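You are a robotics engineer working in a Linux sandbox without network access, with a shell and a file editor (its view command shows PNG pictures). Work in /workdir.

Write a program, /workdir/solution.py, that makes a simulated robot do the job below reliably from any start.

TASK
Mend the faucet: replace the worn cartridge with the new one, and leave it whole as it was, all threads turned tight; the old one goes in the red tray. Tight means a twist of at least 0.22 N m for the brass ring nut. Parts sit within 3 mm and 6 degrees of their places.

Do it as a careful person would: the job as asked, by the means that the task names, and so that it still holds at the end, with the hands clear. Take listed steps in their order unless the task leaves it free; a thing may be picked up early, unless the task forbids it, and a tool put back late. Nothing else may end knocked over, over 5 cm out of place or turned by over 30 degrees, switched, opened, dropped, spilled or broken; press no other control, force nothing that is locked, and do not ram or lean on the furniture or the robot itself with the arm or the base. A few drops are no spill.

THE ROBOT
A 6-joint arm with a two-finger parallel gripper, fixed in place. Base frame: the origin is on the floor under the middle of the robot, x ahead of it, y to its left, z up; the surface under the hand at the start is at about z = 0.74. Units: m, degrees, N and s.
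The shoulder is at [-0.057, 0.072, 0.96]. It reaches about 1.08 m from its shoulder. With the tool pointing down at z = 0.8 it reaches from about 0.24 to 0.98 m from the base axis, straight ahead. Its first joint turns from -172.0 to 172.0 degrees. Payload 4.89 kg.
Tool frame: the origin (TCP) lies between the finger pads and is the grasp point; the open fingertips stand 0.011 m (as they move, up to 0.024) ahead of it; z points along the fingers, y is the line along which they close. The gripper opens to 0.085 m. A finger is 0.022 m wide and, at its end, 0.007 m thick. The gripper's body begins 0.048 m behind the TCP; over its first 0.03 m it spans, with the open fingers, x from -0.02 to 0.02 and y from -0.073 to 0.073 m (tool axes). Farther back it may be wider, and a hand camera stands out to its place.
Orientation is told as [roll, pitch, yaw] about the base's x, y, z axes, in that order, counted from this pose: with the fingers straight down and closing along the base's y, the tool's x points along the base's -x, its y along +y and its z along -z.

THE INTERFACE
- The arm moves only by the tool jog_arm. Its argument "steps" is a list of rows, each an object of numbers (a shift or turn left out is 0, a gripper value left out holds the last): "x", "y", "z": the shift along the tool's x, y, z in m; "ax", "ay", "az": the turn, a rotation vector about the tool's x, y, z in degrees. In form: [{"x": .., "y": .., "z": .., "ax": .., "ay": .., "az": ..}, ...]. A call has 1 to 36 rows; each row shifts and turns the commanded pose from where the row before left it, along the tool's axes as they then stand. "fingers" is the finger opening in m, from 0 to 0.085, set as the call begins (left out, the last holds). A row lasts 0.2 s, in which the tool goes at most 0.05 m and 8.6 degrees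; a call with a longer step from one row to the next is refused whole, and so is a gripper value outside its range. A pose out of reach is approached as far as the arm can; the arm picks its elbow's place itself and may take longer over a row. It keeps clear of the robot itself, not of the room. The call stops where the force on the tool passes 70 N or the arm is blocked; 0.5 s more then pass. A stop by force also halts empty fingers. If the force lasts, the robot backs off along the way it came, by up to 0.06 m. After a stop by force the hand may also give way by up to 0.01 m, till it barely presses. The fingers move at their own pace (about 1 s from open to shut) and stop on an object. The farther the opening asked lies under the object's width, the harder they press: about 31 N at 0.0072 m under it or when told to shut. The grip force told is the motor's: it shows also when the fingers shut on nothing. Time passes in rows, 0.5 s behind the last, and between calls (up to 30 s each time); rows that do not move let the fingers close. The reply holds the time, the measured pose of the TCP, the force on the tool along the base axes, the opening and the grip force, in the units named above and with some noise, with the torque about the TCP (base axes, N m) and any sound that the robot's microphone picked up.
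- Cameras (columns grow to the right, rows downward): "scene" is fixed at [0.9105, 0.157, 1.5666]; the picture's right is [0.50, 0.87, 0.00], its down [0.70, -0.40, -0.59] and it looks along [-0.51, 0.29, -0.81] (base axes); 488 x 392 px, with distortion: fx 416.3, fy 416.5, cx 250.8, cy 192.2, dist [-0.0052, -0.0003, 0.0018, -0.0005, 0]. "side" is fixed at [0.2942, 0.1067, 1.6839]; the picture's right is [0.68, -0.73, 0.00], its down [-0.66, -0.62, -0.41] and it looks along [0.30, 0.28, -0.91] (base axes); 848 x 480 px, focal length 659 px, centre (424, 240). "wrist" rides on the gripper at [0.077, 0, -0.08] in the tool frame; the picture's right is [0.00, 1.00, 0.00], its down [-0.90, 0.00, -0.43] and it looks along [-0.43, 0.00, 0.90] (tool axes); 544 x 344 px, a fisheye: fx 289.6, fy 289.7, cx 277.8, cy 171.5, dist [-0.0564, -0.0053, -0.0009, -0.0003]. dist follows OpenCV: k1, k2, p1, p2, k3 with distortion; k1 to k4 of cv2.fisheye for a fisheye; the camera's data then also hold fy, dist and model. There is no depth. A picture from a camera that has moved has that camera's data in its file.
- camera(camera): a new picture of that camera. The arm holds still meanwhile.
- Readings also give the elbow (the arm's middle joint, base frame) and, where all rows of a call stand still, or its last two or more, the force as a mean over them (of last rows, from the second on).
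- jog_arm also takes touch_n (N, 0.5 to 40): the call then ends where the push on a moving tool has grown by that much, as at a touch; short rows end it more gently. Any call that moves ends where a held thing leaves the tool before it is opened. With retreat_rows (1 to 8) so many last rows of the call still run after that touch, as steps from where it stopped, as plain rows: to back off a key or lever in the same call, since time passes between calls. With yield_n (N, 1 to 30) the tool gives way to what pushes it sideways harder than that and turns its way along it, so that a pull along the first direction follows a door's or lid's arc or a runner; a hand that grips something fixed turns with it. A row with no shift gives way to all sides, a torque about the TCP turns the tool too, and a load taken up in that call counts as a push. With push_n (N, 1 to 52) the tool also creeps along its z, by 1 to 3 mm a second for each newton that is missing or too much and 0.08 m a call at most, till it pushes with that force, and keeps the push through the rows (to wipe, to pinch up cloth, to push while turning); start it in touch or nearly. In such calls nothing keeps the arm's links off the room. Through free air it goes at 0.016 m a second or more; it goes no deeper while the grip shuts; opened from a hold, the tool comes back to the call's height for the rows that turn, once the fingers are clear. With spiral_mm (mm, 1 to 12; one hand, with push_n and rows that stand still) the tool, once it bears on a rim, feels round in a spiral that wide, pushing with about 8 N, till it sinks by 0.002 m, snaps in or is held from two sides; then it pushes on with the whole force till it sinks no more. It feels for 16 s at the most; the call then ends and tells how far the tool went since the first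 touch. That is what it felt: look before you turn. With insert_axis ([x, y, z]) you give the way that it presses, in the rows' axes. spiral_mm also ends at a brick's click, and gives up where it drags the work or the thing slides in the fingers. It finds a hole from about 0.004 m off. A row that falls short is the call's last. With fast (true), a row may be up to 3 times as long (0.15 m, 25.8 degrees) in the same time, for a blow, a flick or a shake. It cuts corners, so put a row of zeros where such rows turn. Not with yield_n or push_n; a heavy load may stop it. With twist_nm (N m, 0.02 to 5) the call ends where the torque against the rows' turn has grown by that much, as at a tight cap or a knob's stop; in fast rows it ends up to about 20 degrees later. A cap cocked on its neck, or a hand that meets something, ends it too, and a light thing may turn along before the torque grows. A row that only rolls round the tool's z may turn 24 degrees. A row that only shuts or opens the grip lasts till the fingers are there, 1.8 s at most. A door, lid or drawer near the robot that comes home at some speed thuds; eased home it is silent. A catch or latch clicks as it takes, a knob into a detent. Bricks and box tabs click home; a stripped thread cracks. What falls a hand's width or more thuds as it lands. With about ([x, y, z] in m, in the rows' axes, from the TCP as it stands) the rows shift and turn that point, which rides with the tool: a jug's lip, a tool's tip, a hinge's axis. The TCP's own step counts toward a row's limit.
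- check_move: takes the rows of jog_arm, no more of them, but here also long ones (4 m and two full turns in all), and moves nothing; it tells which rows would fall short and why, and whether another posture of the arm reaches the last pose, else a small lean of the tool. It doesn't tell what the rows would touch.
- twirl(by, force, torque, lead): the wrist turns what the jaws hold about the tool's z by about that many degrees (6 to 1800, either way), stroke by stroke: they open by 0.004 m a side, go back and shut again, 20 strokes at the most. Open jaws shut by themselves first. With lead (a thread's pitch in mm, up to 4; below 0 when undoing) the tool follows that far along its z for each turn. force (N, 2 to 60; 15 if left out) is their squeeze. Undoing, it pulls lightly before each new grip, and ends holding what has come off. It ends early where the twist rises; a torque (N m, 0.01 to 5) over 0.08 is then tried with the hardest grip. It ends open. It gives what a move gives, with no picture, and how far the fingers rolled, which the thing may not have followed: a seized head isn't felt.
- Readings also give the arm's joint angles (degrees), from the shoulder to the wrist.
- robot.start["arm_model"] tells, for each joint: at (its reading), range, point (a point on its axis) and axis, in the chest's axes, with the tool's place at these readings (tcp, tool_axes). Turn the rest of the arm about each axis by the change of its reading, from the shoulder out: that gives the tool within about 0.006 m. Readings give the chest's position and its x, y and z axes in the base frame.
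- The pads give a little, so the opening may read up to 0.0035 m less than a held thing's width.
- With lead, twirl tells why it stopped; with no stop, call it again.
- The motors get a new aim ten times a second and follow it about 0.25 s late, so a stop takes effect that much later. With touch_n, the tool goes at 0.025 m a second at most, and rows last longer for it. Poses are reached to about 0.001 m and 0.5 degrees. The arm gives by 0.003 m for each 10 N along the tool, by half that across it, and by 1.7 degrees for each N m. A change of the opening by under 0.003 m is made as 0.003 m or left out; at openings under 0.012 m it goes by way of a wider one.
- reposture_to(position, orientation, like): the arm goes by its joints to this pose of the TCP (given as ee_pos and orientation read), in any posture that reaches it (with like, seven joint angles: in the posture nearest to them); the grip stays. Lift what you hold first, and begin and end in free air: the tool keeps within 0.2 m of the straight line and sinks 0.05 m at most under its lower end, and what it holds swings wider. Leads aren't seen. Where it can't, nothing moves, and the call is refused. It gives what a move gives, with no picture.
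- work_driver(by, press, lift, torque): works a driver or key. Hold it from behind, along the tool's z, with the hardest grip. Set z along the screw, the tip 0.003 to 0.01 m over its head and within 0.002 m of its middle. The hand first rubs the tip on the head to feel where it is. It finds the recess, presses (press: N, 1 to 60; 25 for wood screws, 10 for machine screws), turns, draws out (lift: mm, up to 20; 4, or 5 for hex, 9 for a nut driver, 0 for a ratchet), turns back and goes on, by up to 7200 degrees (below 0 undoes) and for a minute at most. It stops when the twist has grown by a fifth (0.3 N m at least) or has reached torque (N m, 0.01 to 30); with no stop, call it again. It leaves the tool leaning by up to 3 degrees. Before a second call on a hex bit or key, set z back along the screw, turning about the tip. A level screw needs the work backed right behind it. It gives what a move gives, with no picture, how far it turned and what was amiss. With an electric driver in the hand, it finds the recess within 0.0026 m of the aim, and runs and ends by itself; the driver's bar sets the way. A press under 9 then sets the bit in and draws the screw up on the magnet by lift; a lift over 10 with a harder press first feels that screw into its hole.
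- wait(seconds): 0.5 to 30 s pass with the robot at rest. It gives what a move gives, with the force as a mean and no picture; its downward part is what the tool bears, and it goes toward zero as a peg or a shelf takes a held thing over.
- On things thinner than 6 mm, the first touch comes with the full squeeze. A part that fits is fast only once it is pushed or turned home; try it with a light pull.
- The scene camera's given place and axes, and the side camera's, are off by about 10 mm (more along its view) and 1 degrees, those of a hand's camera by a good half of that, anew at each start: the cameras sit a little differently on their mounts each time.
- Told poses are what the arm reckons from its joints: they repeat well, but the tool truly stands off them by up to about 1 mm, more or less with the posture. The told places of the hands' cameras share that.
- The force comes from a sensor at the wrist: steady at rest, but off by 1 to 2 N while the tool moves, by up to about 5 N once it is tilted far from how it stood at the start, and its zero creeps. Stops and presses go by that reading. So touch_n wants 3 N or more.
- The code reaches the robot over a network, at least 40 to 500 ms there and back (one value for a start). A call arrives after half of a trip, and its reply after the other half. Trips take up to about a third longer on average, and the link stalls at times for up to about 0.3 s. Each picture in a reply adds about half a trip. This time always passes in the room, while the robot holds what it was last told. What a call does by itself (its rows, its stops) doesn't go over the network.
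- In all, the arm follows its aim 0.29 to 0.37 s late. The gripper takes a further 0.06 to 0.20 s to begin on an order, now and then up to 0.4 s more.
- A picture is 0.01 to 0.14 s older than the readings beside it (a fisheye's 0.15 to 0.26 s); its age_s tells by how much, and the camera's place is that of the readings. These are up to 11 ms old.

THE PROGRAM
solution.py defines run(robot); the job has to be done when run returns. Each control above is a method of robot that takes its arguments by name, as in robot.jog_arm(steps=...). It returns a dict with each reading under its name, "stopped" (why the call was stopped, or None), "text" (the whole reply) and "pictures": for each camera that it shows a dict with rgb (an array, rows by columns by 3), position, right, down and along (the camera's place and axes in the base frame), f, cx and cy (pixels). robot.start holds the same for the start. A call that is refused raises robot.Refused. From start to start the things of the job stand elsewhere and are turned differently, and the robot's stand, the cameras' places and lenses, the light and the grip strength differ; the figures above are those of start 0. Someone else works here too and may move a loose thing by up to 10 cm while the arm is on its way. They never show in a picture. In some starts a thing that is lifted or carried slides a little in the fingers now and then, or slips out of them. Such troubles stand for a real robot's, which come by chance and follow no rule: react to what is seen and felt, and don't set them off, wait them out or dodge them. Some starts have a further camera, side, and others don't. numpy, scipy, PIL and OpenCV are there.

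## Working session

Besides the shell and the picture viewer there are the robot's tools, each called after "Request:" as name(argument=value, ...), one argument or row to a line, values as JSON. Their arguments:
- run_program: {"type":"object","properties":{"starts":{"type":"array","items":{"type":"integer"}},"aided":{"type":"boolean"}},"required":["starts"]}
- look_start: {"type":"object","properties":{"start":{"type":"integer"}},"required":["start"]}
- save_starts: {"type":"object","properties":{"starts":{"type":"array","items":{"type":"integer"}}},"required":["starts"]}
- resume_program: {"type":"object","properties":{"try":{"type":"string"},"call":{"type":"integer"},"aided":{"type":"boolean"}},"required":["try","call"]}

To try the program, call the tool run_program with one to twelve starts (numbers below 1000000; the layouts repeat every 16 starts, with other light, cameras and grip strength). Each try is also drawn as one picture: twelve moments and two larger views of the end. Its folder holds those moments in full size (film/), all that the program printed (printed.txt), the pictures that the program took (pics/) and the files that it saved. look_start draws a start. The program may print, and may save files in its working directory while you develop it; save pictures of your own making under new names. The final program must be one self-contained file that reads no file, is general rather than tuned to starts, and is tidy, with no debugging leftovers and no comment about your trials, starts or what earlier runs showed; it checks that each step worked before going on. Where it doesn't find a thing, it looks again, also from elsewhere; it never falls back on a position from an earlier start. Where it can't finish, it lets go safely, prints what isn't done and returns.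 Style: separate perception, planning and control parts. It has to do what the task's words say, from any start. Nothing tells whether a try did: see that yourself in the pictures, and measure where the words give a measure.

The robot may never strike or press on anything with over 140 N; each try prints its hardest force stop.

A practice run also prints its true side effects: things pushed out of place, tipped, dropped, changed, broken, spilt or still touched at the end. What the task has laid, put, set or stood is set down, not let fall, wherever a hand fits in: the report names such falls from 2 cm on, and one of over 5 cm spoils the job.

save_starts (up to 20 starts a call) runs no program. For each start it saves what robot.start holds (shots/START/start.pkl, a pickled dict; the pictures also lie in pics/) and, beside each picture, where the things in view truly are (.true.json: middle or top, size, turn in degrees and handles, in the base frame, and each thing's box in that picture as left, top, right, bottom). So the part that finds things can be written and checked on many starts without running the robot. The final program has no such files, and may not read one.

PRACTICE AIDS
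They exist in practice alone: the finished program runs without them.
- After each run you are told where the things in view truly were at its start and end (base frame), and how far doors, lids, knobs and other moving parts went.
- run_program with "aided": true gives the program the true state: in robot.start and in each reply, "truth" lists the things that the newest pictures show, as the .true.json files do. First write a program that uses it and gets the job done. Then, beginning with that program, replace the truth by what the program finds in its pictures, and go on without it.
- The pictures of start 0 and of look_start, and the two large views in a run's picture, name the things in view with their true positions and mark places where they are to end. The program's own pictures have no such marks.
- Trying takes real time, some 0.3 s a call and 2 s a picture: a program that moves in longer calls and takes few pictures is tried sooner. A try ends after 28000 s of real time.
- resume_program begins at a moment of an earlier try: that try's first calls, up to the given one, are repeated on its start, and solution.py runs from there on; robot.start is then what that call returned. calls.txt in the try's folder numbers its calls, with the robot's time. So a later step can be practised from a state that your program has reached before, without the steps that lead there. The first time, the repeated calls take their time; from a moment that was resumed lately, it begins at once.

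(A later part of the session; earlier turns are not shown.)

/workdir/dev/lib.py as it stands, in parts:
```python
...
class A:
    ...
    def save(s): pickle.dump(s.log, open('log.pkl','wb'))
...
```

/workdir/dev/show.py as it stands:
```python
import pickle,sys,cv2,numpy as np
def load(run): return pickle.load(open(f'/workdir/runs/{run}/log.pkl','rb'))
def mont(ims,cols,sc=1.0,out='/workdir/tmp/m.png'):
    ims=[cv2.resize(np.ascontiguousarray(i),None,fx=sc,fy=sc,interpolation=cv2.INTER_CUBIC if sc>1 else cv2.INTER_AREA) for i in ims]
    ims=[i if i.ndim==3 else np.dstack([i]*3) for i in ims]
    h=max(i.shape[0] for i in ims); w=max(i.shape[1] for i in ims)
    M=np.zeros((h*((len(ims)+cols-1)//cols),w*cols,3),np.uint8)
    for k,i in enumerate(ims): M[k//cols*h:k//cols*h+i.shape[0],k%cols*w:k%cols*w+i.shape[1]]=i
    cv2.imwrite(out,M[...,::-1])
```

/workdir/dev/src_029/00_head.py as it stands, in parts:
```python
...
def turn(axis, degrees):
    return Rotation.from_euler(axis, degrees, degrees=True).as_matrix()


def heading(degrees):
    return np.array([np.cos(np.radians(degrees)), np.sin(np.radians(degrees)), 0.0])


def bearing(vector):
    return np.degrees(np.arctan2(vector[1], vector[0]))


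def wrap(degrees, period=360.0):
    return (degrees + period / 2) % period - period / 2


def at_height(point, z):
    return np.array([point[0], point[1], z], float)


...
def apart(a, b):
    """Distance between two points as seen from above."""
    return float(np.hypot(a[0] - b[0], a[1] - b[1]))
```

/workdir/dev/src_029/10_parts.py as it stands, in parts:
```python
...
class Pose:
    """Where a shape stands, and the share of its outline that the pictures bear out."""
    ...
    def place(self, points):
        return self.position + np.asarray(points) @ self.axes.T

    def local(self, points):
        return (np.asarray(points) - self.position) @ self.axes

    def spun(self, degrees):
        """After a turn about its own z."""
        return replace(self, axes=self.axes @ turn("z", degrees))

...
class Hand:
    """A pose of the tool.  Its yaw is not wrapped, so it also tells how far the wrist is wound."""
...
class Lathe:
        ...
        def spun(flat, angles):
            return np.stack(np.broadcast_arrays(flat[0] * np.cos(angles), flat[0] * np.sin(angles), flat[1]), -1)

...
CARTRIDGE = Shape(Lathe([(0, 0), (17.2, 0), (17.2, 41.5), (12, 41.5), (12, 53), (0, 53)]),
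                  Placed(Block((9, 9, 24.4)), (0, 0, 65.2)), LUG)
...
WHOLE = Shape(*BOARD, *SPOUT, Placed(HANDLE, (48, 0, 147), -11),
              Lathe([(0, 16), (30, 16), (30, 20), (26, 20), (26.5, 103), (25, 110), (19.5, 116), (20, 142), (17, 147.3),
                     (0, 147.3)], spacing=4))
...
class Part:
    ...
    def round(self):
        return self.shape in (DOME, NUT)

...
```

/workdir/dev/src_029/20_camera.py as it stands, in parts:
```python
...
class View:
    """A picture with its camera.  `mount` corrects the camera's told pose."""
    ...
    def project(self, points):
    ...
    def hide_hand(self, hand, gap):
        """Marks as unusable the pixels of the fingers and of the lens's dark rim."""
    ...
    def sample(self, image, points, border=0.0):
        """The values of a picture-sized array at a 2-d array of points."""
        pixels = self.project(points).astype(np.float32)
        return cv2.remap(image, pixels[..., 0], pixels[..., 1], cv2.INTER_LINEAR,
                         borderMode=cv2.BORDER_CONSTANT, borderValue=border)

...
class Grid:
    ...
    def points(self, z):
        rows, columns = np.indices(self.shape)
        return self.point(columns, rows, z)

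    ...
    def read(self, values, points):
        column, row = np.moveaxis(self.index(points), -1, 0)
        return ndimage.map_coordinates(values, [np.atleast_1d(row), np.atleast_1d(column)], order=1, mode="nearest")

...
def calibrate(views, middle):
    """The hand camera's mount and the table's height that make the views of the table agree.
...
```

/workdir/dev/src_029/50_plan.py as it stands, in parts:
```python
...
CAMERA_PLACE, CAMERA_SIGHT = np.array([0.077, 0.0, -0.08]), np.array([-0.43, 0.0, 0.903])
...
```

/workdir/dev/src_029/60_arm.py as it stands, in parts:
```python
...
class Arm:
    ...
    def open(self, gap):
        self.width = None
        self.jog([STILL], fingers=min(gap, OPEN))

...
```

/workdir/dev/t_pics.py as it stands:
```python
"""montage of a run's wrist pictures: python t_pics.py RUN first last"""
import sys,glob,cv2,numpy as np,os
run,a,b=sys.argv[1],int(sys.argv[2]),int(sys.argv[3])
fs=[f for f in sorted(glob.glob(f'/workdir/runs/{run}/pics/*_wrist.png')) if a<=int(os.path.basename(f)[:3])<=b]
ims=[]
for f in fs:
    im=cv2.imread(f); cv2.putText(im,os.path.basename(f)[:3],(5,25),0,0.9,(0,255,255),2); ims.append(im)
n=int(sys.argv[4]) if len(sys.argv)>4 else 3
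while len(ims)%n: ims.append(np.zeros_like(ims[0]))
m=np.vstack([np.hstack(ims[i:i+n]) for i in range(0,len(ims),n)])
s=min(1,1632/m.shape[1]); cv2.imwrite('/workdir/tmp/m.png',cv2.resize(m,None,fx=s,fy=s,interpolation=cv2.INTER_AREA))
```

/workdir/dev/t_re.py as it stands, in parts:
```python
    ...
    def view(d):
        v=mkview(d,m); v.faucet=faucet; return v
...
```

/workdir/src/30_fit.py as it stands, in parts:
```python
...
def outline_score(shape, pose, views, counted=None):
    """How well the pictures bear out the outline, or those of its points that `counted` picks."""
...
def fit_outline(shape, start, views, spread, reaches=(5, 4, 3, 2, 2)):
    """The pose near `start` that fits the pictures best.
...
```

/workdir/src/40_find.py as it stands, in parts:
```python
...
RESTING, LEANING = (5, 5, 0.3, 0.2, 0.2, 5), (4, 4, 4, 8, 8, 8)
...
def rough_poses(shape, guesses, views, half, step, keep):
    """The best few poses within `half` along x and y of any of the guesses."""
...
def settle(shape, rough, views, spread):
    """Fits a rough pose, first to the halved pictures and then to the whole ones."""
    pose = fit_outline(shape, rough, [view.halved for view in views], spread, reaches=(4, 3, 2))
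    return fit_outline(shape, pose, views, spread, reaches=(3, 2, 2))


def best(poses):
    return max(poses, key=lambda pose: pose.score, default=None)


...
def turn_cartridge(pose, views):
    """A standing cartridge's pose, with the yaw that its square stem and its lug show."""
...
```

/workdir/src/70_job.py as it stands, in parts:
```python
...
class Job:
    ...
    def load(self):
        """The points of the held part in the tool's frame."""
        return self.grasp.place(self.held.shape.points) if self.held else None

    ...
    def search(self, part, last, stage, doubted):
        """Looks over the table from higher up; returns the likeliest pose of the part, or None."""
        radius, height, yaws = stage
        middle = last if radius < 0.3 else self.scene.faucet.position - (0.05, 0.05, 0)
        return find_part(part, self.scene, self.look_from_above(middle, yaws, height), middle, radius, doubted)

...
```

View /workdir/runs/030_start62/film.png

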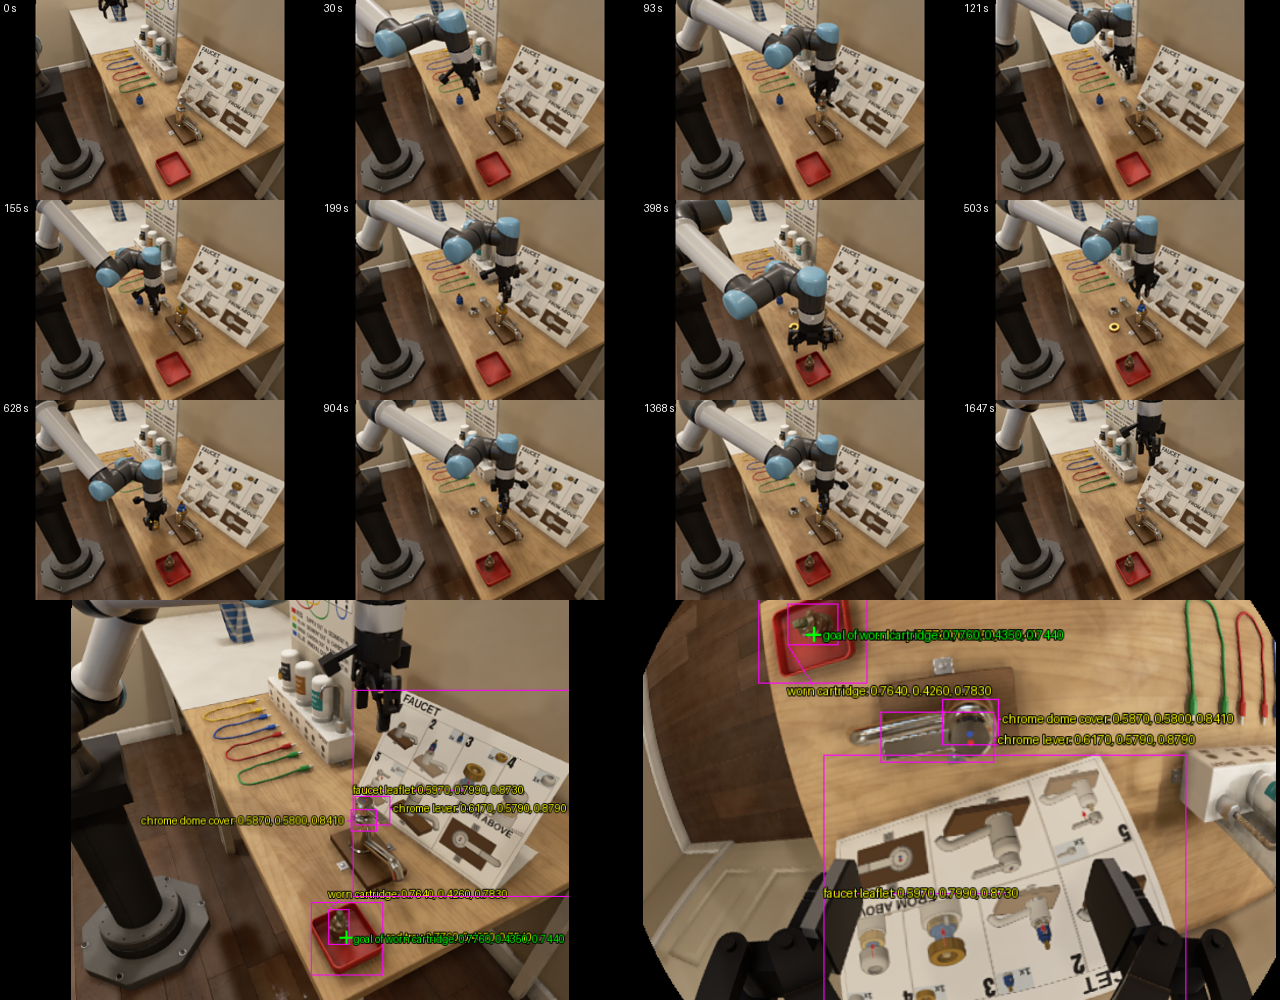

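```bash
cd /workdir; awk '$2>490 && $2<1500 {printf "%s:%s%s ", $1, $2, ($4=="jog_arm"?"":" "$4)}' runs/030_start62/calls.txt; echo; ls runs/030_start62/pics | grep wrist.png | cut -c1-3 | tr '\n' ' '; python dev/t_pics.py 030_start62 210 370 4
```

```text
178:495.5 179:496.7 180:498.3 181:499.6 182:501.8 183:503.4 184:505.2 185:506.5 186:506.6 camera 187:510.2 188:510.3 camera 189:512.3 190:513.7 191:513.8 camera 192:517.3 193:517.5 camera 194:521.8 195:521.9 camera 196:523.4 197:528.4 198:529.6 199:530.8 200:532.0 201:534.5 202:536.7 203:539.0 204:541.0 205:542.4 206:543.6 207:544.8 208:546.0 209:547.4 210:549.3 211:552.8 212:554.0 213:555.4 214:562.6 215:563.8 216:565.4 217:566.6 218:568.8 219:570.9 220:572.1 221:575.2 222:582.3 223:583.5 224:585.3 225:587.2 226:589.2 227:590.8 228:590.9 camera 229:595.4 230:598.1 231:599.5 232:601.1 233:602.6 234:604.0 235:606.2 236:606.4 camera 237:609.8 238:609.9 camera 239:614.1 240:614.2 camera 241:615.7 242:620.8 243:622.0 244:623.2 245:624.4 246:626.2 247:628.4 248:630.6 249:632.6 250:634.0 251:635.2 252:636.5 253:637.6 254:638.8 255:640.6 256:643.4 257:644.6 258:645.9 259:663.3 260:664.6 261:666.2 262:667.4 263:669.7 264:671.3 265:672.8 266:674.1 267:675.4 268:677.6 269:677.7 camera 270:681.2 271:681.3 camera 272:683.8 273:685.2 274:689.6 275:762.1 twirl 276:763.5 277:833.5 twirl 278:834.9 279:903.6 twirl 280:905.0 281:974.0 twirl 282:975.8 283:982.5 284:984.0 285:985.6 286:987.0 287:988.3 288:993.5 289:994.9 290:999.3 291:1070.8 twirl 292:1072.3 293:1141.2 twirl 294:1142.7 295:1211.8 twirl 296:1213.2 297:1282.0 twirl 298:1283.8 299:1290.7 300:1292.0 301:1293.7 302:1295.1 303:1296.4 304:1301.7 305:1303.2 306:1307.4 307:1367.6 twirl 308:1369.0 309:1438.1 twirl 310:1439.3 311:1489.8 twirl 312:1491.5 313:1492.8 314:1494.2 315:1495.8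 316:1497.3 317:1498.5 
000 004 007 010 012 014 017 019 021 024 027 031 033 036 050 060 062 066 068 071 084 094 096 100 102 104 107 109 111 113 135 144 146 150 152 154 166 175 177 179 181 183 185 188 217 219 222 224 226 261 270 272 274 305 307 366 368 370 390 392 395 397 399 417 419 442 444 
```

View /workdir/tmp/m.png

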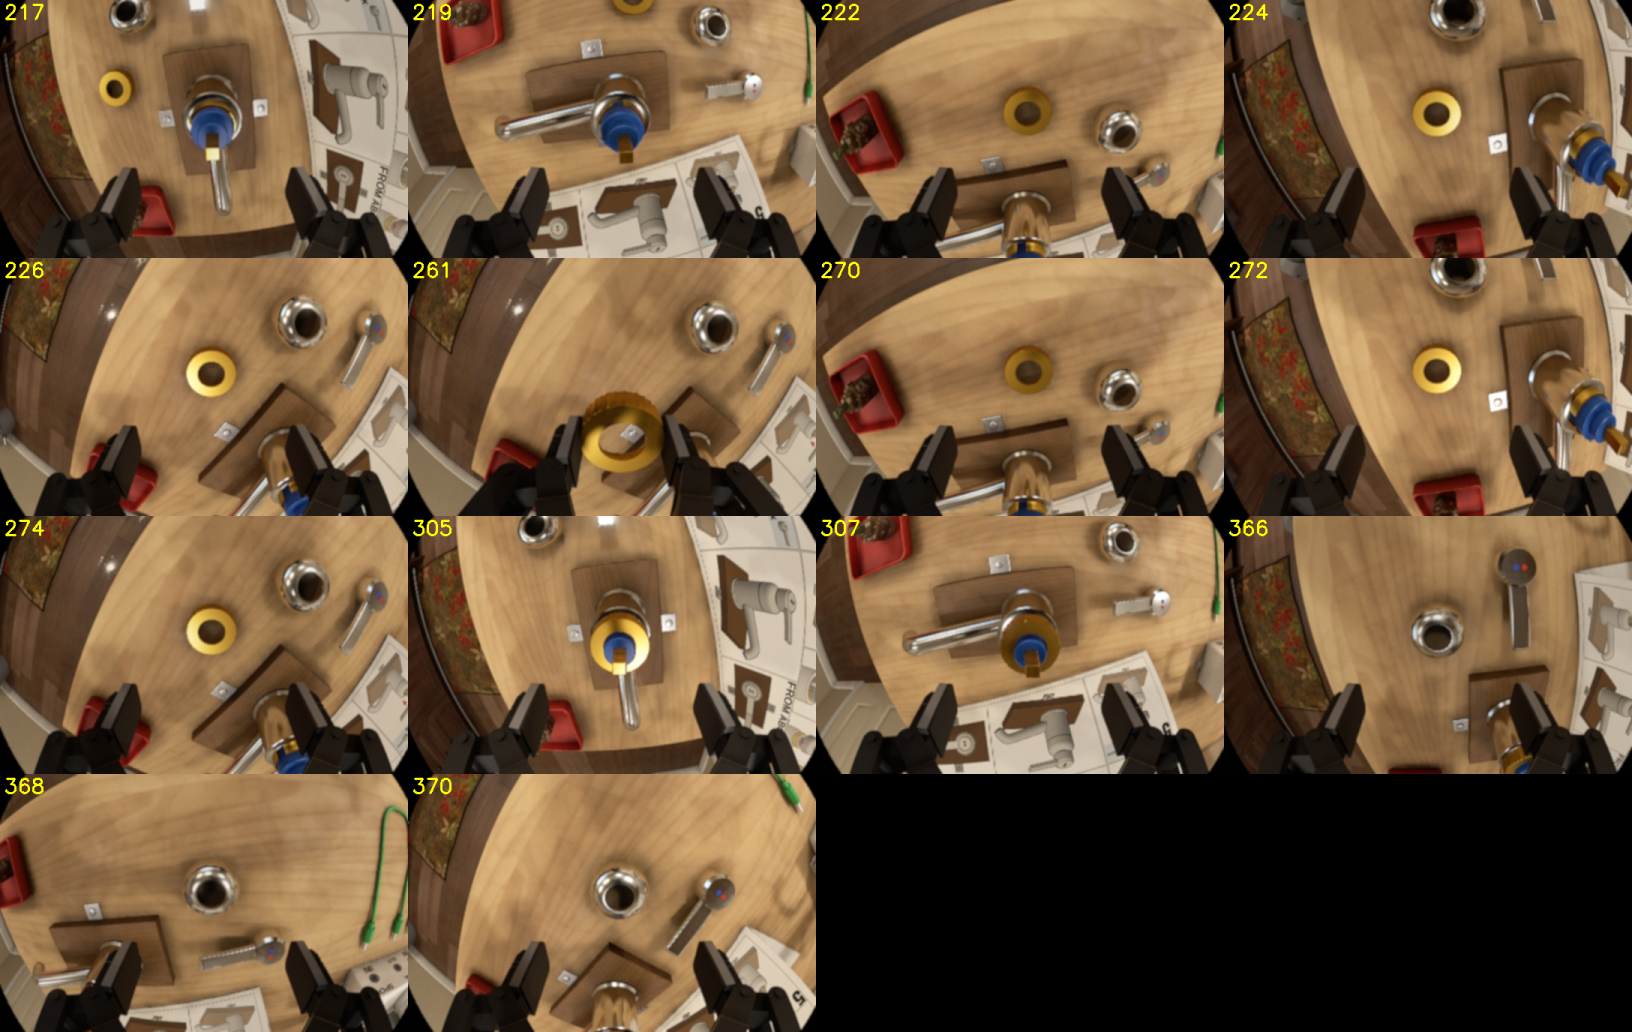

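```bash
cd /workdir; cp solution.py dev/solution_030.py; cat > solution.py <<'E'
def run(robot):
    print(robot.start["text"])
    d = robot.camera(camera="wrist")
    for t in d["truth"]:
        print(t)
E
```

```text
(no output)
```

Request:
resume_program(
  try="030_start62",
  call=187,
  aided=true,
)

```text
start 62: the program ran to its end; ended at 510 s after 1 calls; force stops 0; side effects: none; picture: runs/031_start62/film.png
truly, at the start (base frame, m): new cartridge middle [0.369, 0.465, 0.779], turned -93.0 degrees; chrome dome cover middle [0.587, 0.58, 0.841], turned 0.0 degrees; chrome lever middle [0.617, 0.58, 0.879], turned 0.0 degrees; red tray top [0.776, 0.435, 0.744], turned 0.0 degrees; red tube middle [0.069, 0.485, 0.744]; red tube plug middle [0.029, 0.597, 0.748], turned 0.0 degrees; red tube plug middle [0.109, 0.597, 0.748], turned 0.0 degrees; green tube plug middle [0.162, 0.597, 0.748], turned 0.0 degrees; green tube middle [0.202, 0.484, 0.744]; green tube plug middle [0.242, 0.597, 0.748], turned 0.0 degrees
truly, at the end (base frame, m): new cartridge middle [0.587, 0.58, 0.847], turned 85.0 degrees; chrome dome cover middle [0.466, 0.5, 0.755], turned -6.0 degrees; brass ring nut middle [0.557, 0.46, 0.748], turned 10.0 degrees; chrome lever middle [0.437, 0.579, 0.758], turned 0.0 degrees; worn cartridge middle [0.764, 0.426, 0.783], turned 0.0 degrees; red tray top [0.776, 0.435, 0.744], turned 0.0 degrees; faucet leaflet middle [0.597, 0.799, 0.873], turned 13.0 degrees; red tray middle [0.776, 0.435, 0.754], turned 0.0 degrees; green tube plug middle [0.242, 0.597, 0.748], turned 0.0 degrees; green tube middle [0.202, 0.484, 0.744]
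t: 510.2
ee_pos: [0.5877, 0.5793, 0.92]
orientation: [0.2, -0.1, 82.7]
ft_force: [-0.7, -0.6, -0.9]
ft_torque: [0.06, -0.1, 0.01]
finger_gap: 0.0853
grip_force: 0.0
joint angles: [37.8, 43.8, 0.0, 61.6, 105.4, 89.7, -45.0]
elbow: [0.288, 0.186, 1.267]
joints allow a turn about the tool's z of: [220.0, -130.0]
chest position: [-0.0, 0.0001, 0.96]
chest axes: [[1.0, 0.0, 0.0], [0.0, 1.0, 0.0], [0.0, 0.0, 1.0]]
{'name': 'new cartridge', 'centre': [0.587, 0.58, 0.847], 'size': [0.035, 0.037, 0.078], 'yaw': 85.0, 'tilt': 3, 'foot_top_z': [0.807, 0.887]}
{'name': 'chrome dome cover', 'centre': [0.466, 0.5, 0.755], 'size': [0.053, 0.053, 0.031], 'yaw': -6.0, 'tilt': 0, 'foot_top_z': [0.74, 0.771]}
{'name': 'brass ring nut', 'centre': [0.557, 0.46, 0.748], 'size': [0.046, 0.046, 0.016], 'yaw': 10.0, 'tilt': 0, 'foot_top_z': [0.74, 0.756]}
{'name': 'chrome lever', 'centre': [0.437, 0.579, 0.758], 'size': [0.1, 0.04, 0.036], 'yaw': 0.0, 'tilt': 0, 'foot_top_z': [0.74, 0.776]}
{'name': 'worn cartridge', 'centre': [0.764, 0.426, 0.783], 'size': [0.035, 0.037, 0.078], 'yaw': 0.0, 'tilt': 0, 'foot_top_z': [0.744, 0.822]}
{'name': 'red tray', 'top': [0.776, 0.435, 0.744], 'size': [0.104, 0.094], 'yaw': 0.0}
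{'name': 'faucet leaflet', 'centre': [0.597, 0.799, 0.873], 'size': [0.42, 0.193, 0.265], 'yaw': 13.0, 'tilt': 0, 'foot_top_z': [0.74, 1.005]}
{'name': 'red tray', 'centre': [0.776, 0.435, 0.754], 'size': [0.11, 0.1, 0.028], 'yaw': 0.0, 'tilt': 0, 'foot_top_z': [0.74, 0.768]}
{'name': 'green tube plug', 'centre': [0.242, 0.597, 0.748], 'size': [0.016, 0.016, 0.049], 'yaw': 0.0, 'tilt': 90, 'foot_top_z': [0.74, 0.756]}
{'name': 'green tube', 'centre': [0.202, 0.484, 0.744], 'corners': [[0.174, 0.418, 0.743], [0.231, 0.417, 0.743], [0.242, 0.575, 0.748], [0.162, 0.575, 0.748]], 'top_z': 0.748}
```

```bash
cd /workdir; cp dev/solution_030.py solution.py
```

```text
(no output)
```

```bash
cd /workdir; awk '$1>150 && $1<190 {printf "%s:%s%s ", $1, $2, ($4=="jog_arm"?"":" "$4)}' runs/030_start62/calls.txt; echo; python - <<'E'
import glob,re,numpy as np
# hand z at the end of feel_home relative to the seat, per part, from traced runs
R={}
for f in sorted(glob.glob('runs/02[2-6]*/printed.txt')):
    last=None; part=None
    for line in open(f):
        m=re.search(r'> put_on (.*?) \[',line)
        if m: part=m[1]
        m=re.search(r'- (lower|push) .* at \[(.*?)\] F (\S+)',line)
        if m: last=(m[1],float(m[2].split()[2]),float(m[3]))
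        m=re.search(r'- feel_home Hand\(\[(.*?)\].*=> (\w+)',line)
        if m: R.setdefault(part,[]).append((round((last[1]-float(m[1].split()[2]))*1000,1),m[2][0],last[0][0],f[5:16]))
for k,v in R.items(): print(k,len(v),' '.join(f'{a}{b}' for a,b,c,d in sorted(v)))
E
sed -n '/> put_on new/,/< put_on/p' runs/025_start20/printed.txt | cut -c1-200
```

```text
151:407.1 152:407.2 camera 153:410.7 154:410.8 camera 155:414.3 156:414.4 camera 157:417.9 158:418.0 camera 159:429.4 160:429.5 camera 161:431.4 162:434.0 163:435.2 164:436.4 165:437.6 166:439.4 167:441.6 168:443.7 169:449.0 170:450.2 171:451.5 172:452.7 173:453.9 174:456.4 175:475.6 176:476.8 177:478.1 178:495.5 179:496.7 180:498.3 181:499.6 182:501.8 183:503.4 184:505.2 185:506.5 186:506.6 camera 187:510.2 188:510.3 camera 189:512.3 
dome 32 -0.8T -0.6T -0.6T -0.3T -0.3T -0.3T -0.3T -0.2T -0.1T -0.1T -0.1T 0.1T 0.1T 0.1T 0.2T 0.2T 0.2T 0.4T 0.4T 0.5T 0.6T 0.6T 0.7T 0.8T 0.8T 0.9T 1.1T 1.1T 1.3T 4.8T 29.5F 29.6F
lever 31 0.6T 0.7T 0.7T 0.9T 0.9T 1.0T 1.0T 1.0T 1.1T 1.2T 1.3T 1.4T 1.4T 1.5T 1.5T 1.6T 1.7T 1.7T 1.7T 1.7T 1.7T 1.8T 1.8T 1.8T 1.8T 1.8T 2.0T 2.1T 2.1T 2.4T 10.2F
new cartridge 24 -55.5T -1.3T -1.2T -0.9T -0.7T -0.6T -0.4T -0.3T -0.3T -0.2T -0.2T -0.2T -0.2T 0.0T 0.1T 0.2T 0.2T 0.3T 0.4T 0.5T 0.6T 0.7T 1.7T 3.3T
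nut 22 -1.8T -1.5T -1.4T -1.0T -0.4T -0.3T -0.1T 0.1T 0.1T 0.3T 0.4T 0.4T 0.4T 0.7T 0.7T 0.7T 0.8T 1.0T 1.5T 2.4T 2.4T 12.1F
  373  > put_on new cartridge [call 145]
  390    - find_part new cartridge 4 views [0.4453 0.4649 0.7788] 0.03 [0] => Pose([0.4452 0.4643 0.7399] yaw -10.5 tilt 0.0 sc 0.52)  
  390    - turn_cartridge Pose([0.4452 0.4643 0.7399] yaw -10.5 tilt 0.0 sc 0.52) 4 views => Pose([0.4451 0.4643 0.7398] yaw -15.8 tilt 0.1 sc 0.54)  
  390    - inspect new cartridge [0] => Pose([0.4451 0.4643 0.7398] yaw -15.8 tilt 0.1 sc 0.52) ERR [-0.2  0.4 -0.2] yaw 4.2 truetilt 0 
  390    - choose_grip new cartridge -0.2995 [0] => Hand([0.4452 0.4643 0.8188] yaw -15.8 p 0) gap 0.029   
  405    - reach new cartridge Hand([0.4452 0.4643 0.8188] yaw -15.8 p 0) gap 0.029  => None  
  423        * jog_arm stopped in row 20: the force on the tool changed by as much as was asked; the commanded pose now lies on the row's line, as far along as the tool got z 0.8946 gap 0.0095 Tz -0.0
  423    - lower Hand([0.6364 0.5806 0.8751] yaw -0.0 p 0) => True at [0.6363 0.5804 0.8946] F -0.8 
  441        * jog_arm the tool went since the first touch: [0.0013, 0.0005, 0.0] z 0.8778 gap 0.0092 Tz 0.03
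  442    - push 10 =>  at [0.6377 0.5804 0.8779] F 3.1 
  444        * jog_arm stopped in row 3: the force on the tool changed by as much as was asked; the commanded pose now lies on the row's line, as far along as the tool got z 0.8779 gap 0.0092 Tz 0.01
  444    - lower Hand([0.6377 0.5804 0.8751] yaw 0.3 p 0) => True at [0.6377 0.5801 0.8779] F -0.9 
  444    - feel_home Hand([0.6364 0.5806 0.8781] yaw -0.0 p 0) 0.038 0.007 (0, 5, -5, 10, -10) => True  
  447    - push 8 =>  at [0.6376 0.5802 0.8778] F 5.2 
  455    TRUE moved new cartridge [0.445 0.463 0.779] -> [0.637 0.578 0.838] yaw 0.0 tilt 0
  458    - inspect new cartridge => Pose([0.6372 0.58   0.7984] yaw -0.6 tilt 0.0 sc 0.53) ERR [ 0.2  1.  -0.6] yaw -0.6 truetilt 0 
  458  < put_on  => True  
```

```bash
cd /workdir; cat dev/t_cal.py | head -40; cat dev/t_lug.py; cat dev/t_ov.py | head -30
```

```text
import sys,time,glob; sys.path.insert(0,'/workdir/dev')
from show import *
exec(''.join(open(f).read() for f in sorted(glob.glob('/workdir/src/*.py'))))
np.set_printoptions(precision=2,suppress=True,linewidth=170)
def tool_of(d): return Rotation.from_euler('xyz',d['orientation'],degrees=True).as_matrix()@np.diag([-1.,1,-1])
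def mkview(d,mount=np.zeros(6)):
    v=View(d['pictures']['wrist'],mount); v.hide_hand(Hand(np.array(d['ee_pos']),*d['orientation'][::-1]),d['finger_gap']); return v
def tr(d): return {t['name']:t for t in d['truth']}
def cal(run,sel=None):
    L=load(run); F=tr(L[0][1])['chrome dome cover']['centre']
    V=[mkview(d) for t,d in L if t=='survey']
    if sel: V=[V[i] for i in sel]
    t=time.time(); m,z,n=calibrate(V,np.array(F)+[-0.05,-0.05,0])
    print(run,sel,m[:3]*1000,np.degrees(m[3:]),round(z,4),n,round(time.time()-t,1))
    return m,z
if __name__=='__main__':
    for run in ('011_start1','012_start2','012_start5'):
        m,z=cal(run); cal(run,[0,2,4,6,7]); cal(run,[1,3,5,6]);cal(run,[0,1,2,3,4])
from t_ov import *
ims=[]
def crop(v,mid,half=0.04,size=300):
    c=v.project(mid); r=half*v.focal[0]/np.linalg.norm(mid-v.position); s=size/2/r
    M=np.array([[s,0,size/2-s*c[0]],[0,s,size/2-s*c[1]]]); return cv2.warpAffine(v.rgb,M,(size,size),flags=cv2.INTER_CUBIC)
for run in ('012_start2','012_start5'):
    m,z=calc(run); L=load(run); D=[d for t,d in L if t=='newview']; V=[mkview(d,m) for d in D]; p,R=tpose(D[0],'new')
    print(bearing(R[:,0]))
    ims+=[crop(v,p+[0,0,0.04]) for v in V]
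    d=[d for t,d in L if t=='over_worn'][0]; ims.append(crop(mkview(d,m),tpose(d,'worn')[0]+[0,0,0.04]))
    for k in range(4):
        f=settle(CARTRIDGE,Pose(p,turn('z',90*k)@R),V,(5,5,0.3,0.2,0.2,5)); out=[]
        for v in V:
            pts,_,_,off,st=nearest_edges(v,CARTRIDGE,f,2.0); l=f.local(pts); sel=(l[:,1]<-0.0173)&(np.abs(l[:,0])<0.0035)
            out.append((int(sel.sum()),round(float((st*np.exp(-0.5*off**2))[sel].mean()),2) if sel.any() else None))
        print(run,k,round(wrap(f.yaw-bearing(R[:,0]),90),1),round(f.score,3),out)
mont(ims,5)
from t_cal import *
import os
def calc(run):
    f=f'/workdir/tmp/cal_{run}.npy'
    if not os.path.exists(f):
        m,z=cal(run); np.save(f,np.append(m,z))
    c=np.load(f); return c[:6],c[6]
NAMES=dict(lever='chrome lever',dome='chrome dome cover',nut='brass ring nut',worn='worn cartridge',new='new cartridge',tray='red tray')
SH=dict(lever=LEVER,dome=DOME,nut=NUT,worn=CARTRIDGE,new=CARTRIDGE)
def tpose(d,n):
    t=tr(d).get(NAMES[n])
    if t is None: return None
    c=np.array(t['centre'],float); y=t['yaw']
    if n=='lever': c-=0.03*heading(y)
    if n in('worn','new'): c-=0.001*heading(y-90)
    c[2]=t['foot_top_z'][0]
    return c,turn('z',y)
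def overlay(v,shape,p,R,half=0.05,size=400,mid=None):
    mid=p+R@((shape.low+shape.high)/2) if mid is None else mid
    c=v.project(mid); r=half*v.focal[0]/np.linalg.norm(mid-v.position); s=size/2/r
    M=np.array([[s,0,size/2-s*c[0]],[0,s,size/2-s*c[1]]]); im=cv2.warpAffine(v.rgb,M,(size,size),flags=cv2.INTER_CUBIC)
    P,T=shape.outline((v.position-p)@R)
    for u in v.project(p+P@R.T): cv2.circle(im,tuple(np.round((u*s+M[:,2])*8).astype(int).tolist()),9,(0,255,0),-1,cv2.LINE_AA,3)
    return im
if __name__=='__main__':
    run='012_start5'; m,z=calc(run); L=load(run); ims=[]
    def get(tag,k=0): return [d for t,d in L if t==tag][k]
    for tag,k,n,h in (('faucet',1,'lever',0.06),('survey',2,'lever',0.06),('hand_lever',0,'lever',0.04),('left_dome',0,'dome',0.04),('hand_dome',0,'dome',0.04),('survey',2,'dome',0.045),('left_nut',0,'nut',0.035),('hand_nut',0,'nut',0.035),('newview',1,'new',0.04),('newview',2,'new',0.04),('left_dome',0,'new',0.05)):
        d=get(tag,k); ims.append(overlay(mkview(d,m),SH[n],*tpose(d,n),half=h))
    d=get('survey',6); p,R=tpose(d,'dome'); ims.append(overlay(mkview(d,m),BOARD,at_height(p,0.74),R,half=0.1))
```

```bash
cd /workdir/dev; cat > t_fin.py <<'E'
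"""loader for runs of the final build (pictures only)"""
import sys,glob,os,json,pickle,time
exec(''.join(open(f).read() for f in sorted(glob.glob('/workdir/src/*.py'))))
np.set_printoptions(precision=2,suppress=True,linewidth=170)
FAU={15:(.537,.63,-26),0:(.487,.48,92),1:(.637,.63,148),2:(.587,.53,-161),3:(.587,.53,95),4:(.637,.58,-20),5:(.637,.53,-29),6:(.537,.53,133),7:(.587,.68,-67),8:(.537,.63,-21),9:(.637,.53,-98),10:(.487,.53,20),11:(.487,.53,-51),12:(.687,.48,3),13:(.487,.53,-56),14:(.587,.58,-93)}
def pics(run):
    out=[]
    for f in sorted(glob.glob(f'/workdir/runs/{run}/pics/*_wrist.json'))[1:]:
        p=json.load(open(f)); p['rgb']=cv2.imread(f[:-4]+'png')[...,::-1].copy(); p['n']=int(os.path.basename(f)[:3])
        r,d,a=(np.array(p[k]) for k in ('right','down','along')); A=Rotation.from_matrix(np.array([-0.903*d-0.43*a,r,0.903*a-0.43*d]).T).as_matrix()
        roll,pitch,yaw=Rotation.from_matrix(A*(-1,1,-1)).as_euler('xyz',degrees=True)
        p['hand']=Hand(np.array(p['position'])-A@CAMERA_PLACE,yaw,pitch,roll); out.append(p)
    return out
def mk(p,m=np.zeros(6),faucet=None):
    v=View(p,m); v.hide_hand(p['hand'],0.085); v.faucet=faucet; return v
def setup(run):
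    P=pics(run); x,y,yaw=FAU[int(run.split('start')[1])%16]; f=f'/workdir/tmp/fin_{run}.npy'
    if not os.path.exists(f):
        V=[mk(p) for p in P[2:10]]; m,z,n=calibrate(V,np.array([x-0.05,y-0.05,0.74]))
        fa=fit_outline(WHOLE,Pose(np.array([x,y,z])),V,(3,3,1,0.05,0.05,2)); np.save(f,np.r_[m,fa.position,fa.yaw])
    c=np.load(f); return P,c[:6],Pose(c[6:9],turn('z',c[9])),yaw
def crop(v,mid,half=0.04,size=200):
    c=v.project(mid); r=half*v.focal[0]/np.linalg.norm(mid-v.position); s=size/2/r
    M=np.array([[s,0,size/2-s*c[0]],[0,s,size/2-s*c[1]]]); return cv2.warpAffine(v.rgb,M,(size,size),flags=cv2.INTER_CUBIC)
def mont(ims,n):
    while len(ims)%n: ims.append(np.zeros_like(ims[0]))
    cv2.imwrite('/workdir/tmp/m.png',np.vstack([np.hstack(ims[i:i+n]) for i in range(0,len(ims),n)])[...,::-1])
RUNS=sorted(os.path.basename(d) for k in ('028','029','030') for d in glob.glob(f'/workdir/runs/{k}_*'))
def new_views(P,faucet):
    """index of the first of the four views round the new cartridge"""
    return [i for i in range(25,len(P)-4) if all(apart(P[i]['hand'].position,P[i+k]['hand'].position)<0.008 and abs(abs(wrap(P[i+k]['hand'].yaw-P[i+k-1]['hand'].yaw))-90)<4 for k in (1,2,3)) and apart(P[i]['hand'].position,faucet.position)>0.06]
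if __name__=='__main__':
    for run in RUNS[int(sys.argv[1])::2]:
        P,m,fa,yaw=setup(run); print(run,fa.position*1000,new_views(P,fa),flush=True)
E
(timeout 560 python t_fin.py 0 > ../tmp/a.txt 2>&1 &); timeout 560 python t_fin.py 1; sleep 15; cat ../tmp/a.txt
```

```text
029_start47 [536.16 630.   740.47] [38]
029_start49 [637.95 629.12 740.69] [38]
029_start51 [586.91 530.22 739.57] [38]
029_start53 [637.59 530.06 740.24] [38]
029_start55 [586.71 679.64 740.3 ] [38]
029_start57 [637.23 529.68 740.77] [38, 39]
030_start59 [485.42 529.36 740.66] [38]
030_start61 [486.16 529.93 739.98] [38]
030_start63 [537.09 631.49 740.17] [38]
030_start65 [636.63 630.53 740.57] [38]
030_start67 [586.48 530.58 740.39] [38]
030_start69 [636.45 530.38 740.98] [39]
028_start46 [586.19 579.9  741.28] [38, 39]
029_start48 [486.76 479.82 740.63] [38]
029_start50 [587.39 529.1  740.32] [38]
029_start52 [636.11 580.23 739.18] [38]
029_start54 [536.24 529.41 739.94] [38]
029_start56 [536.74 629.41 740.59] [37]
029_start58 [486.52 530.85 740.41] [57]
030_start60 [685.91 480.11 740.24] [38]
030_start62 [586.   579.13 740.81] [38]
030_start64 [487.23 480.14 739.08] [38]
030_start66 [586.41 529.06 739.85] [38]
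030_start68 [637.17 579.67 739.4 ] [38]
030_start70 [536.3  529.51 739.81] [38]
```

```bash
cd /workdir/dev; cat > t_lug2.py <<'E'
from t_fin import *
ims=[]; out={}
def on_lug(points): return (points[:, 1] < -0.0173) & (np.abs(points[:, 0]) < 0.0035)
for run in RUNS[int(sys.argv[1])::2]:
    P,m,fa,yaw=setup(run); i=new_views(P,fa)[0]; V=[mk(p,m,fa) for p in P[i:i+4]]
    spot=at_height(P[i]['hand'].position,fa.position[2])
    pose=best(settle(CARTRIDGE,r,V,RESTING) for r in rough_poses(CARTRIDGE,[Pose(spot,turn('z',y)) for y in (0,30,60)],[v.halved for v in V],0.02,0.0025,3))
    p=turn_cartridge(pose,V); base=p.spun(90*round(wrap(yaw-p.yaw)/90))
    Q=[fit_outline(CARTRIDGE,base.spun(y),V,RESTING,reaches=(2,2,2)) for y in range(0,360,90)]
    print(run,f'err {wrap(p.yaw-yaw):.0f} sc {p.score:.2f}',np.array([outline_score(CARTRIDGE,q,V,on_lug) for q in Q]),flush=True)
    out[run]=(i,[(q.position,q.axes) for q in Q])
pickle.dump(out,open(f'../tmp/lug{sys.argv[1]}.pkl','wb'))
E
(timeout 560 python t_lug2.py 0 > ../tmp/a.txt 2>&1 &); timeout 560 python t_lug2.py 1; sleep 12; cat ../tmp/a.txt
cat > t_lug3.py <<'E'
from t_fin import *
D={**pickle.load(open('../tmp/lug0.pkl','rb')),**pickle.load(open('../tmp/lug1.pkl','rb'))}; ims=[]
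for run in sys.argv[1:]:
    P,m,fa,yaw=setup(run); i,Q=D[run]; p=Pose(*Q[0]); ims+=[crop(mk(q,m),p.place([0,0,0.04]),0.035) for q in P[i:i+4]]
mont(ims,8)
E
python t_lug3.py 030_start62 028_start46 030_start60 029_start52 030_start63 030_start64 029_start50 030_start69
```

```text
029_start47 err -1 sc 0.52 [0.39 0.13 0.18 0.13]
029_start49 err 2 sc 0.51 [0.3  0.14 0.17 0.11]
029_start51 err -3 sc 0.55 [0.35 0.03 0.04 0.03]
029_start53 err -0 sc 0.56 [0.43 0.07 0.05 0.04]
029_start55 err 0 sc 0.53 [0.46 0.02 0.02 0.05]
029_start57 err -0 sc 0.56 [0.36 0.01 0.03 0.03]
030_start59 err 1 sc 0.52 [0.34 0.17 0.16 0.16]
030_start61 err 1 sc 0.47 [0.33 0.17 0.18 0.18]
030_start63 err 0 sc 0.55 [0.4  0.18 0.16 0.12]
030_start65 err 1 sc 0.51 [0.36 0.1  0.13 0.11]
030_start67 err -3 sc 0.48 [0.32 0.03 0.05 0.02]
030_start69 err 2 sc 0.54 [0.39 0.06 0.03 0.04]
028_start46 err -1 sc 0.58 [0.41 0.02 0.02 0.07]
029_start48 err -2 sc 0.56 [0.37 0.02 0.01 0.01]
029_start50 err -1 sc 0.53 [0.36 0.04 0.02 0.02]
029_start52 err 2 sc 0.57 [0.46 0.08 0.04 0.02]
029_start54 err -2 sc 0.47 [0.36 0.18 0.17 0.15]
029_start56 err -2 sc 0.53 [0.43 0.03 0.03 0.03]
029_start58 err -3 sc 0.51 [0.42 0.05 0.05 0.05]
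030_start60 err 2 sc 0.50 [0.39 0.01 0.01 0.03]
030_start62 err -10 sc 0.38 [0.06 0.01 0.03 0.06]
030_start64 err -4 sc 0.54 [0.4  0.02 0.09 0.02]
030_start66 err 1 sc 0.48 [0.38 0.05 0.05 0.03]
030_start68 err 5 sc 0.49 [0.44 0.07 0.04 0.01]
030_start70 err -0 sc 0.46 [0.36 0.17 0.17 0.16]
```

View /workdir/tmp/m.png

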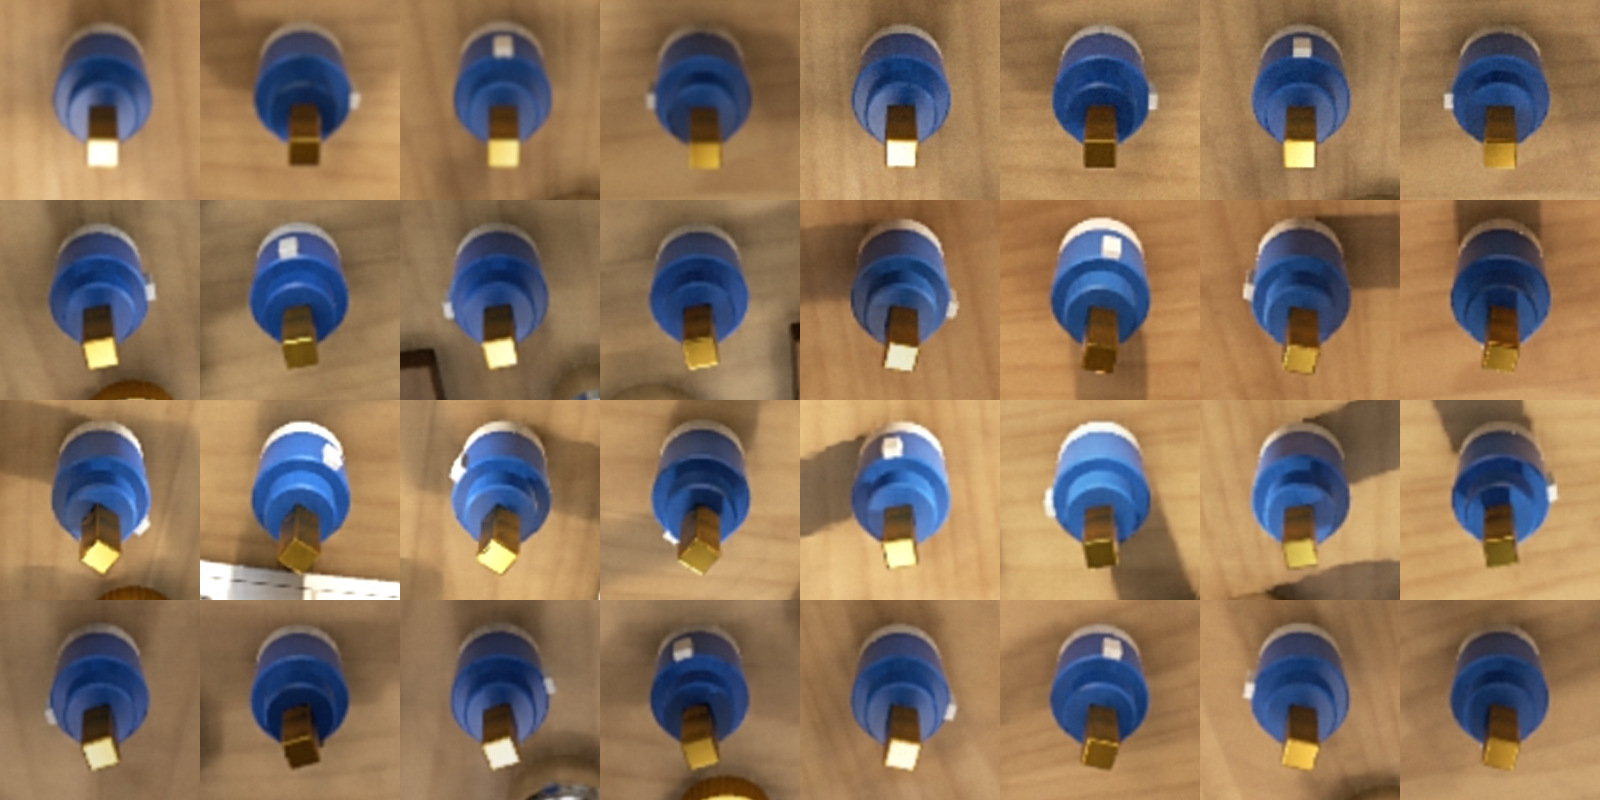

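```bash
cd /workdir/dev; cat > t_lug4.py <<'E'
from t_fin import *
D={**pickle.load(open('../tmp/lug0.pkl','rb')),**pickle.load(open('../tmp/lug1.pkl','rb'))}
def on_lug(points): return (points[:, 1] < -0.0173) & (np.abs(points[:, 0]) < 0.0035)
def lug_paleness(pose, views):
    patch = pose.place([[(x, -0.0185, z) for x in np.linspace(-0.003, 0.003, 7) for z in (0.033, 0.035, 0.037)]])
    facing = min(views, key=lambda view: pose.local(view.position)[1] / apart(view.position, pose.position))
    red, _, blue = facing.sample(facing.rgb.astype(np.float32), patch)[0].T
    return np.minimum(red / (blue + 1), 1).mean()
for run in RUNS[int(sys.argv[1])::2]:
    P,m,fa,yaw=setup(run); i,Q=D[run]; V=[mk(p,m,fa) for p in P[i:i+4]]; p=Pose(Q[0][0],turn('z',yaw))
    ys=np.arange(-180,180,2); s=np.array([lug_paleness(p.spun(y),V) for y in ys]); k=s.argmax(); t=time.time()
    w=np.maximum(s-(s.max()+np.median(s))/2,0); c=bearing(w@np.array([heading(y) for y in ys]))
    r=fit_outline(CARTRIDGE,p.spun(c),V,RESTING,reaches=(2,2,2))
    print(run,f'peak {ys[k]} {s[k]:.2f} else {s[np.abs(wrap(ys-ys[k]))>25].max():.2f} med {np.median(s):.2f} centroid {c:.1f} refit {wrap(r.yaw-yaw):.1f} lug {outline_score(CARTRIDGE,r,V,on_lug):.2f} old {wrap(Pose(*Q[0]).yaw-yaw):.1f}',flush=True)
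E
(timeout 560 python t_lug4.py 0 > ../tmp/a.txt 2>&1 &); timeout 560 python t_lug4.py 1; sleep 5; cat ../tmp/a.txt
```

```text
029_start47 peak -6 1.00 else 0.97 med 0.78 centroid 12.0 refit 5.6 lug 0.21 old 0.6
029_start49 peak -12 1.00 else 0.95 med 0.68 centroid 1.6 refit 1.8 lug 0.30 old 1.9
029_start51 peak 2 1.00 else 0.95 med 0.66 centroid 31.2 refit 36.8 lug 0.19 old -2.4
029_start53 peak 0 1.00 else 0.99 med 0.80 centroid -72.3 refit -84.4 lug 0.04 old -0.4
029_start55 peak 2 1.00 else 0.97 med 0.75 centroid -37.8 refit -37.8 lug 0.03 old 0.5
029_start57 peak -2 1.00 else 0.96 med 0.74 centroid -7.8 refit -0.6 lug 0.36 old -0.5
030_start59 peak -6 1.00 else 0.97 med 0.71 centroid -7.7 refit -3.0 lug 0.29 old 0.9
030_start61 peak 0 1.00 else 0.93 med 0.63 centroid -6.6 refit -2.1 lug 0.32 old -0.6
030_start63 peak -2 0.99 else 0.91 med 0.63 centroid -20.5 refit -18.3 lug 0.25 old 0.8
030_start65 peak -12 1.00 else 0.90 med 0.64 centroid 0.3 refit 0.5 lug 0.36 old 0.6
030_start67 peak 2 1.00 else 0.84 med 0.57 centroid 9.3 refit -0.2 lug 0.33 old -2.7
030_start69 peak 0 1.00 else 0.99 med 0.75 centroid 57.4 refit 59.0 lug 0.20 old 2.5
028_start46 peak -2 1.00 else 0.98 med 0.75 centroid -59.1 refit -62.9 lug 0.14 old -1.3
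029_start48 peak 0 1.00 else 0.96 med 0.74 centroid 17.4 refit 15.2 lug 0.20 old -1.7
029_start50 peak -2 1.00 else 0.95 med 0.70 centroid -2.7 refit -0.5 lug 0.37 old -0.2
029_start52 peak 148 1.00 else 1.00 med 0.71 centroid 175.5 refit -177.2 lug 0.04 old 1.8
029_start54 peak -4 1.00 else 0.94 med 0.65 centroid 13.6 refit 8.7 lug 0.20 old -2.0
029_start56 peak -2 1.00 else 0.87 med 0.65 centroid -1.1 refit -1.6 lug 0.42 old -1.6
029_start58 peak 0 1.00 else 0.97 med 0.70 centroid 63.3 refit 58.0 lug 0.02 old -2.9
030_start60 peak 2 0.97 else 0.88 med 0.60 centroid 14.3 refit 2.6 lug 0.35 old 1.5
030_start62 peak -138 1.00 else 1.00 med 0.76 centroid -92.8 refit -99.0 lug 0.06 old -9.8
030_start64 peak 2 1.00 else 1.00 med 0.76 centroid 32.4 refit 32.3 lug 0.21 old -3.7
030_start66 peak 0 1.00 else 0.92 med 0.68 centroid -7.9 refit -0.5 lug 0.35 old 1.3
030_start68 peak 0 1.00 else 1.00 med 0.75 centroid 128.2 refit 126.6 lug 0.07 old 3.1
030_start70 peak -4 1.00 else 0.89 med 0.66 centroid 2.0 refit 0.4 lug 0.36 old -0.3
```

```bash
cd /workdir/dev; python - <<'E'
s=open('t_lug4.py').read()
s=s.replace("""    red, _, blue = facing.sample(facing.rgb.astype(np.float32), patch)[0].T
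    return np.minimum(red / (blue + 1), 1).mean()""","""    return facing.sample(facing.rgb, patch).min(-1).mean()""")
s=s.replace("c=bearing(w@","w*=np.abs(wrap(ys-ys[k]))<20; c=bearing(w@")
open('t_lug4.py','w').write(s)
E
(timeout 560 python t_lug4.py 0 > ../tmp/a.txt 2>&1 &); timeout 560 python t_lug4.py 1; sleep 5; cat ../tmp/a.txt
```

```text
029_start47 peak -4 148.95 else 100.05 med 72.17 centroid -3.1 refit 0.1 lug 0.40 old 0.6
029_start49 peak -2 115.90 else 95.38 med 68.79 centroid -4.9 refit 0.0 lug 0.29 old 1.9
029_start51 peak 0 122.14 else 90.38 med 59.40 centroid -1.3 refit -1.5 lug 0.35 old -2.4
029_start53 peak 0 146.62 else 90.67 med 72.55 centroid -1.5 refit -0.4 lug 0.42 old -0.4
029_start55 peak 2 184.90 else 106.81 med 76.67 centroid 3.3 refit 0.6 lug 0.46 old 0.5
029_start57 peak -2 98.90 else 81.86 med 59.21 centroid -1.9 refit -0.5 lug 0.36 old -0.5
030_start59 peak -4 146.86 else 80.67 med 57.19 centroid -1.6 refit 0.9 lug 0.34 old 0.9
030_start61 peak 2 132.05 else 77.90 med 46.36 centroid 3.4 refit 0.6 lug 0.32 old -0.6
030_start63 peak -2 252.10 else 112.14 med 76.71 centroid -0.9 refit 0.4 lug 0.41 old 0.8
030_start65 peak -4 133.95 else 84.33 med 56.40 centroid -2.8 refit 0.3 lug 0.36 old 0.6
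030_start67 peak 0 103.76 else 71.43 med 41.31 centroid -0.7 refit -2.5 lug 0.33 old -2.7
030_start69 peak 0 164.90 else 91.90 med 62.98 centroid -0.3 refit 2.4 lug 0.40 old 2.5
028_start46 peak -2 119.38 else 89.10 med 66.83 centroid -1.1 refit -1.3 lug 0.41 old -1.3
029_start48 peak 0 112.29 else 109.57 med 76.07 centroid -0.5 refit -1.5 lug 0.38 old -1.7
029_start50 peak 2 107.43 else 74.57 med 56.43 centroid 2.2 refit -0.1 lug 0.36 old -0.2
029_start52 peak 0 228.10 else 107.76 med 59.52 centroid -0.1 refit 1.6 lug 0.47 old 1.8
029_start54 peak -6 147.76 else 130.19 med 74.05 centroid -3.5 refit -2.2 lug 0.36 old -2.0
029_start56 peak -2 116.24 else 85.29 med 56.83 centroid -2.4 refit -1.7 lug 0.42 old -1.6
029_start58 peak 0 129.00 else 75.57 med 51.64 centroid 0.9 refit -2.9 lug 0.42 old -2.9
030_start60 peak 2 193.38 else 103.14 med 60.81 centroid 2.1 refit 1.6 lug 0.40 old 1.5
030_start62 peak -2 130.33 else 82.52 med 62.33 centroid -2.6 refit -3.2 lug 0.29 old -9.8
030_start64 peak -2 201.62 else 151.86 med 95.60 centroid -2.6 refit -3.7 lug 0.41 old -3.7
030_start66 peak 2 143.10 else 112.14 med 76.64 centroid 4.0 refit 1.5 lug 0.38 old 1.3
030_start68 peak 0 219.14 else 108.10 med 65.17 centroid -0.0 refit 2.6 lug 0.46 old 3.1
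030_start70 peak -2 121.76 else 94.81 med 58.21 centroid -4.7 refit -0.8 lug 0.36 old -0.3
```

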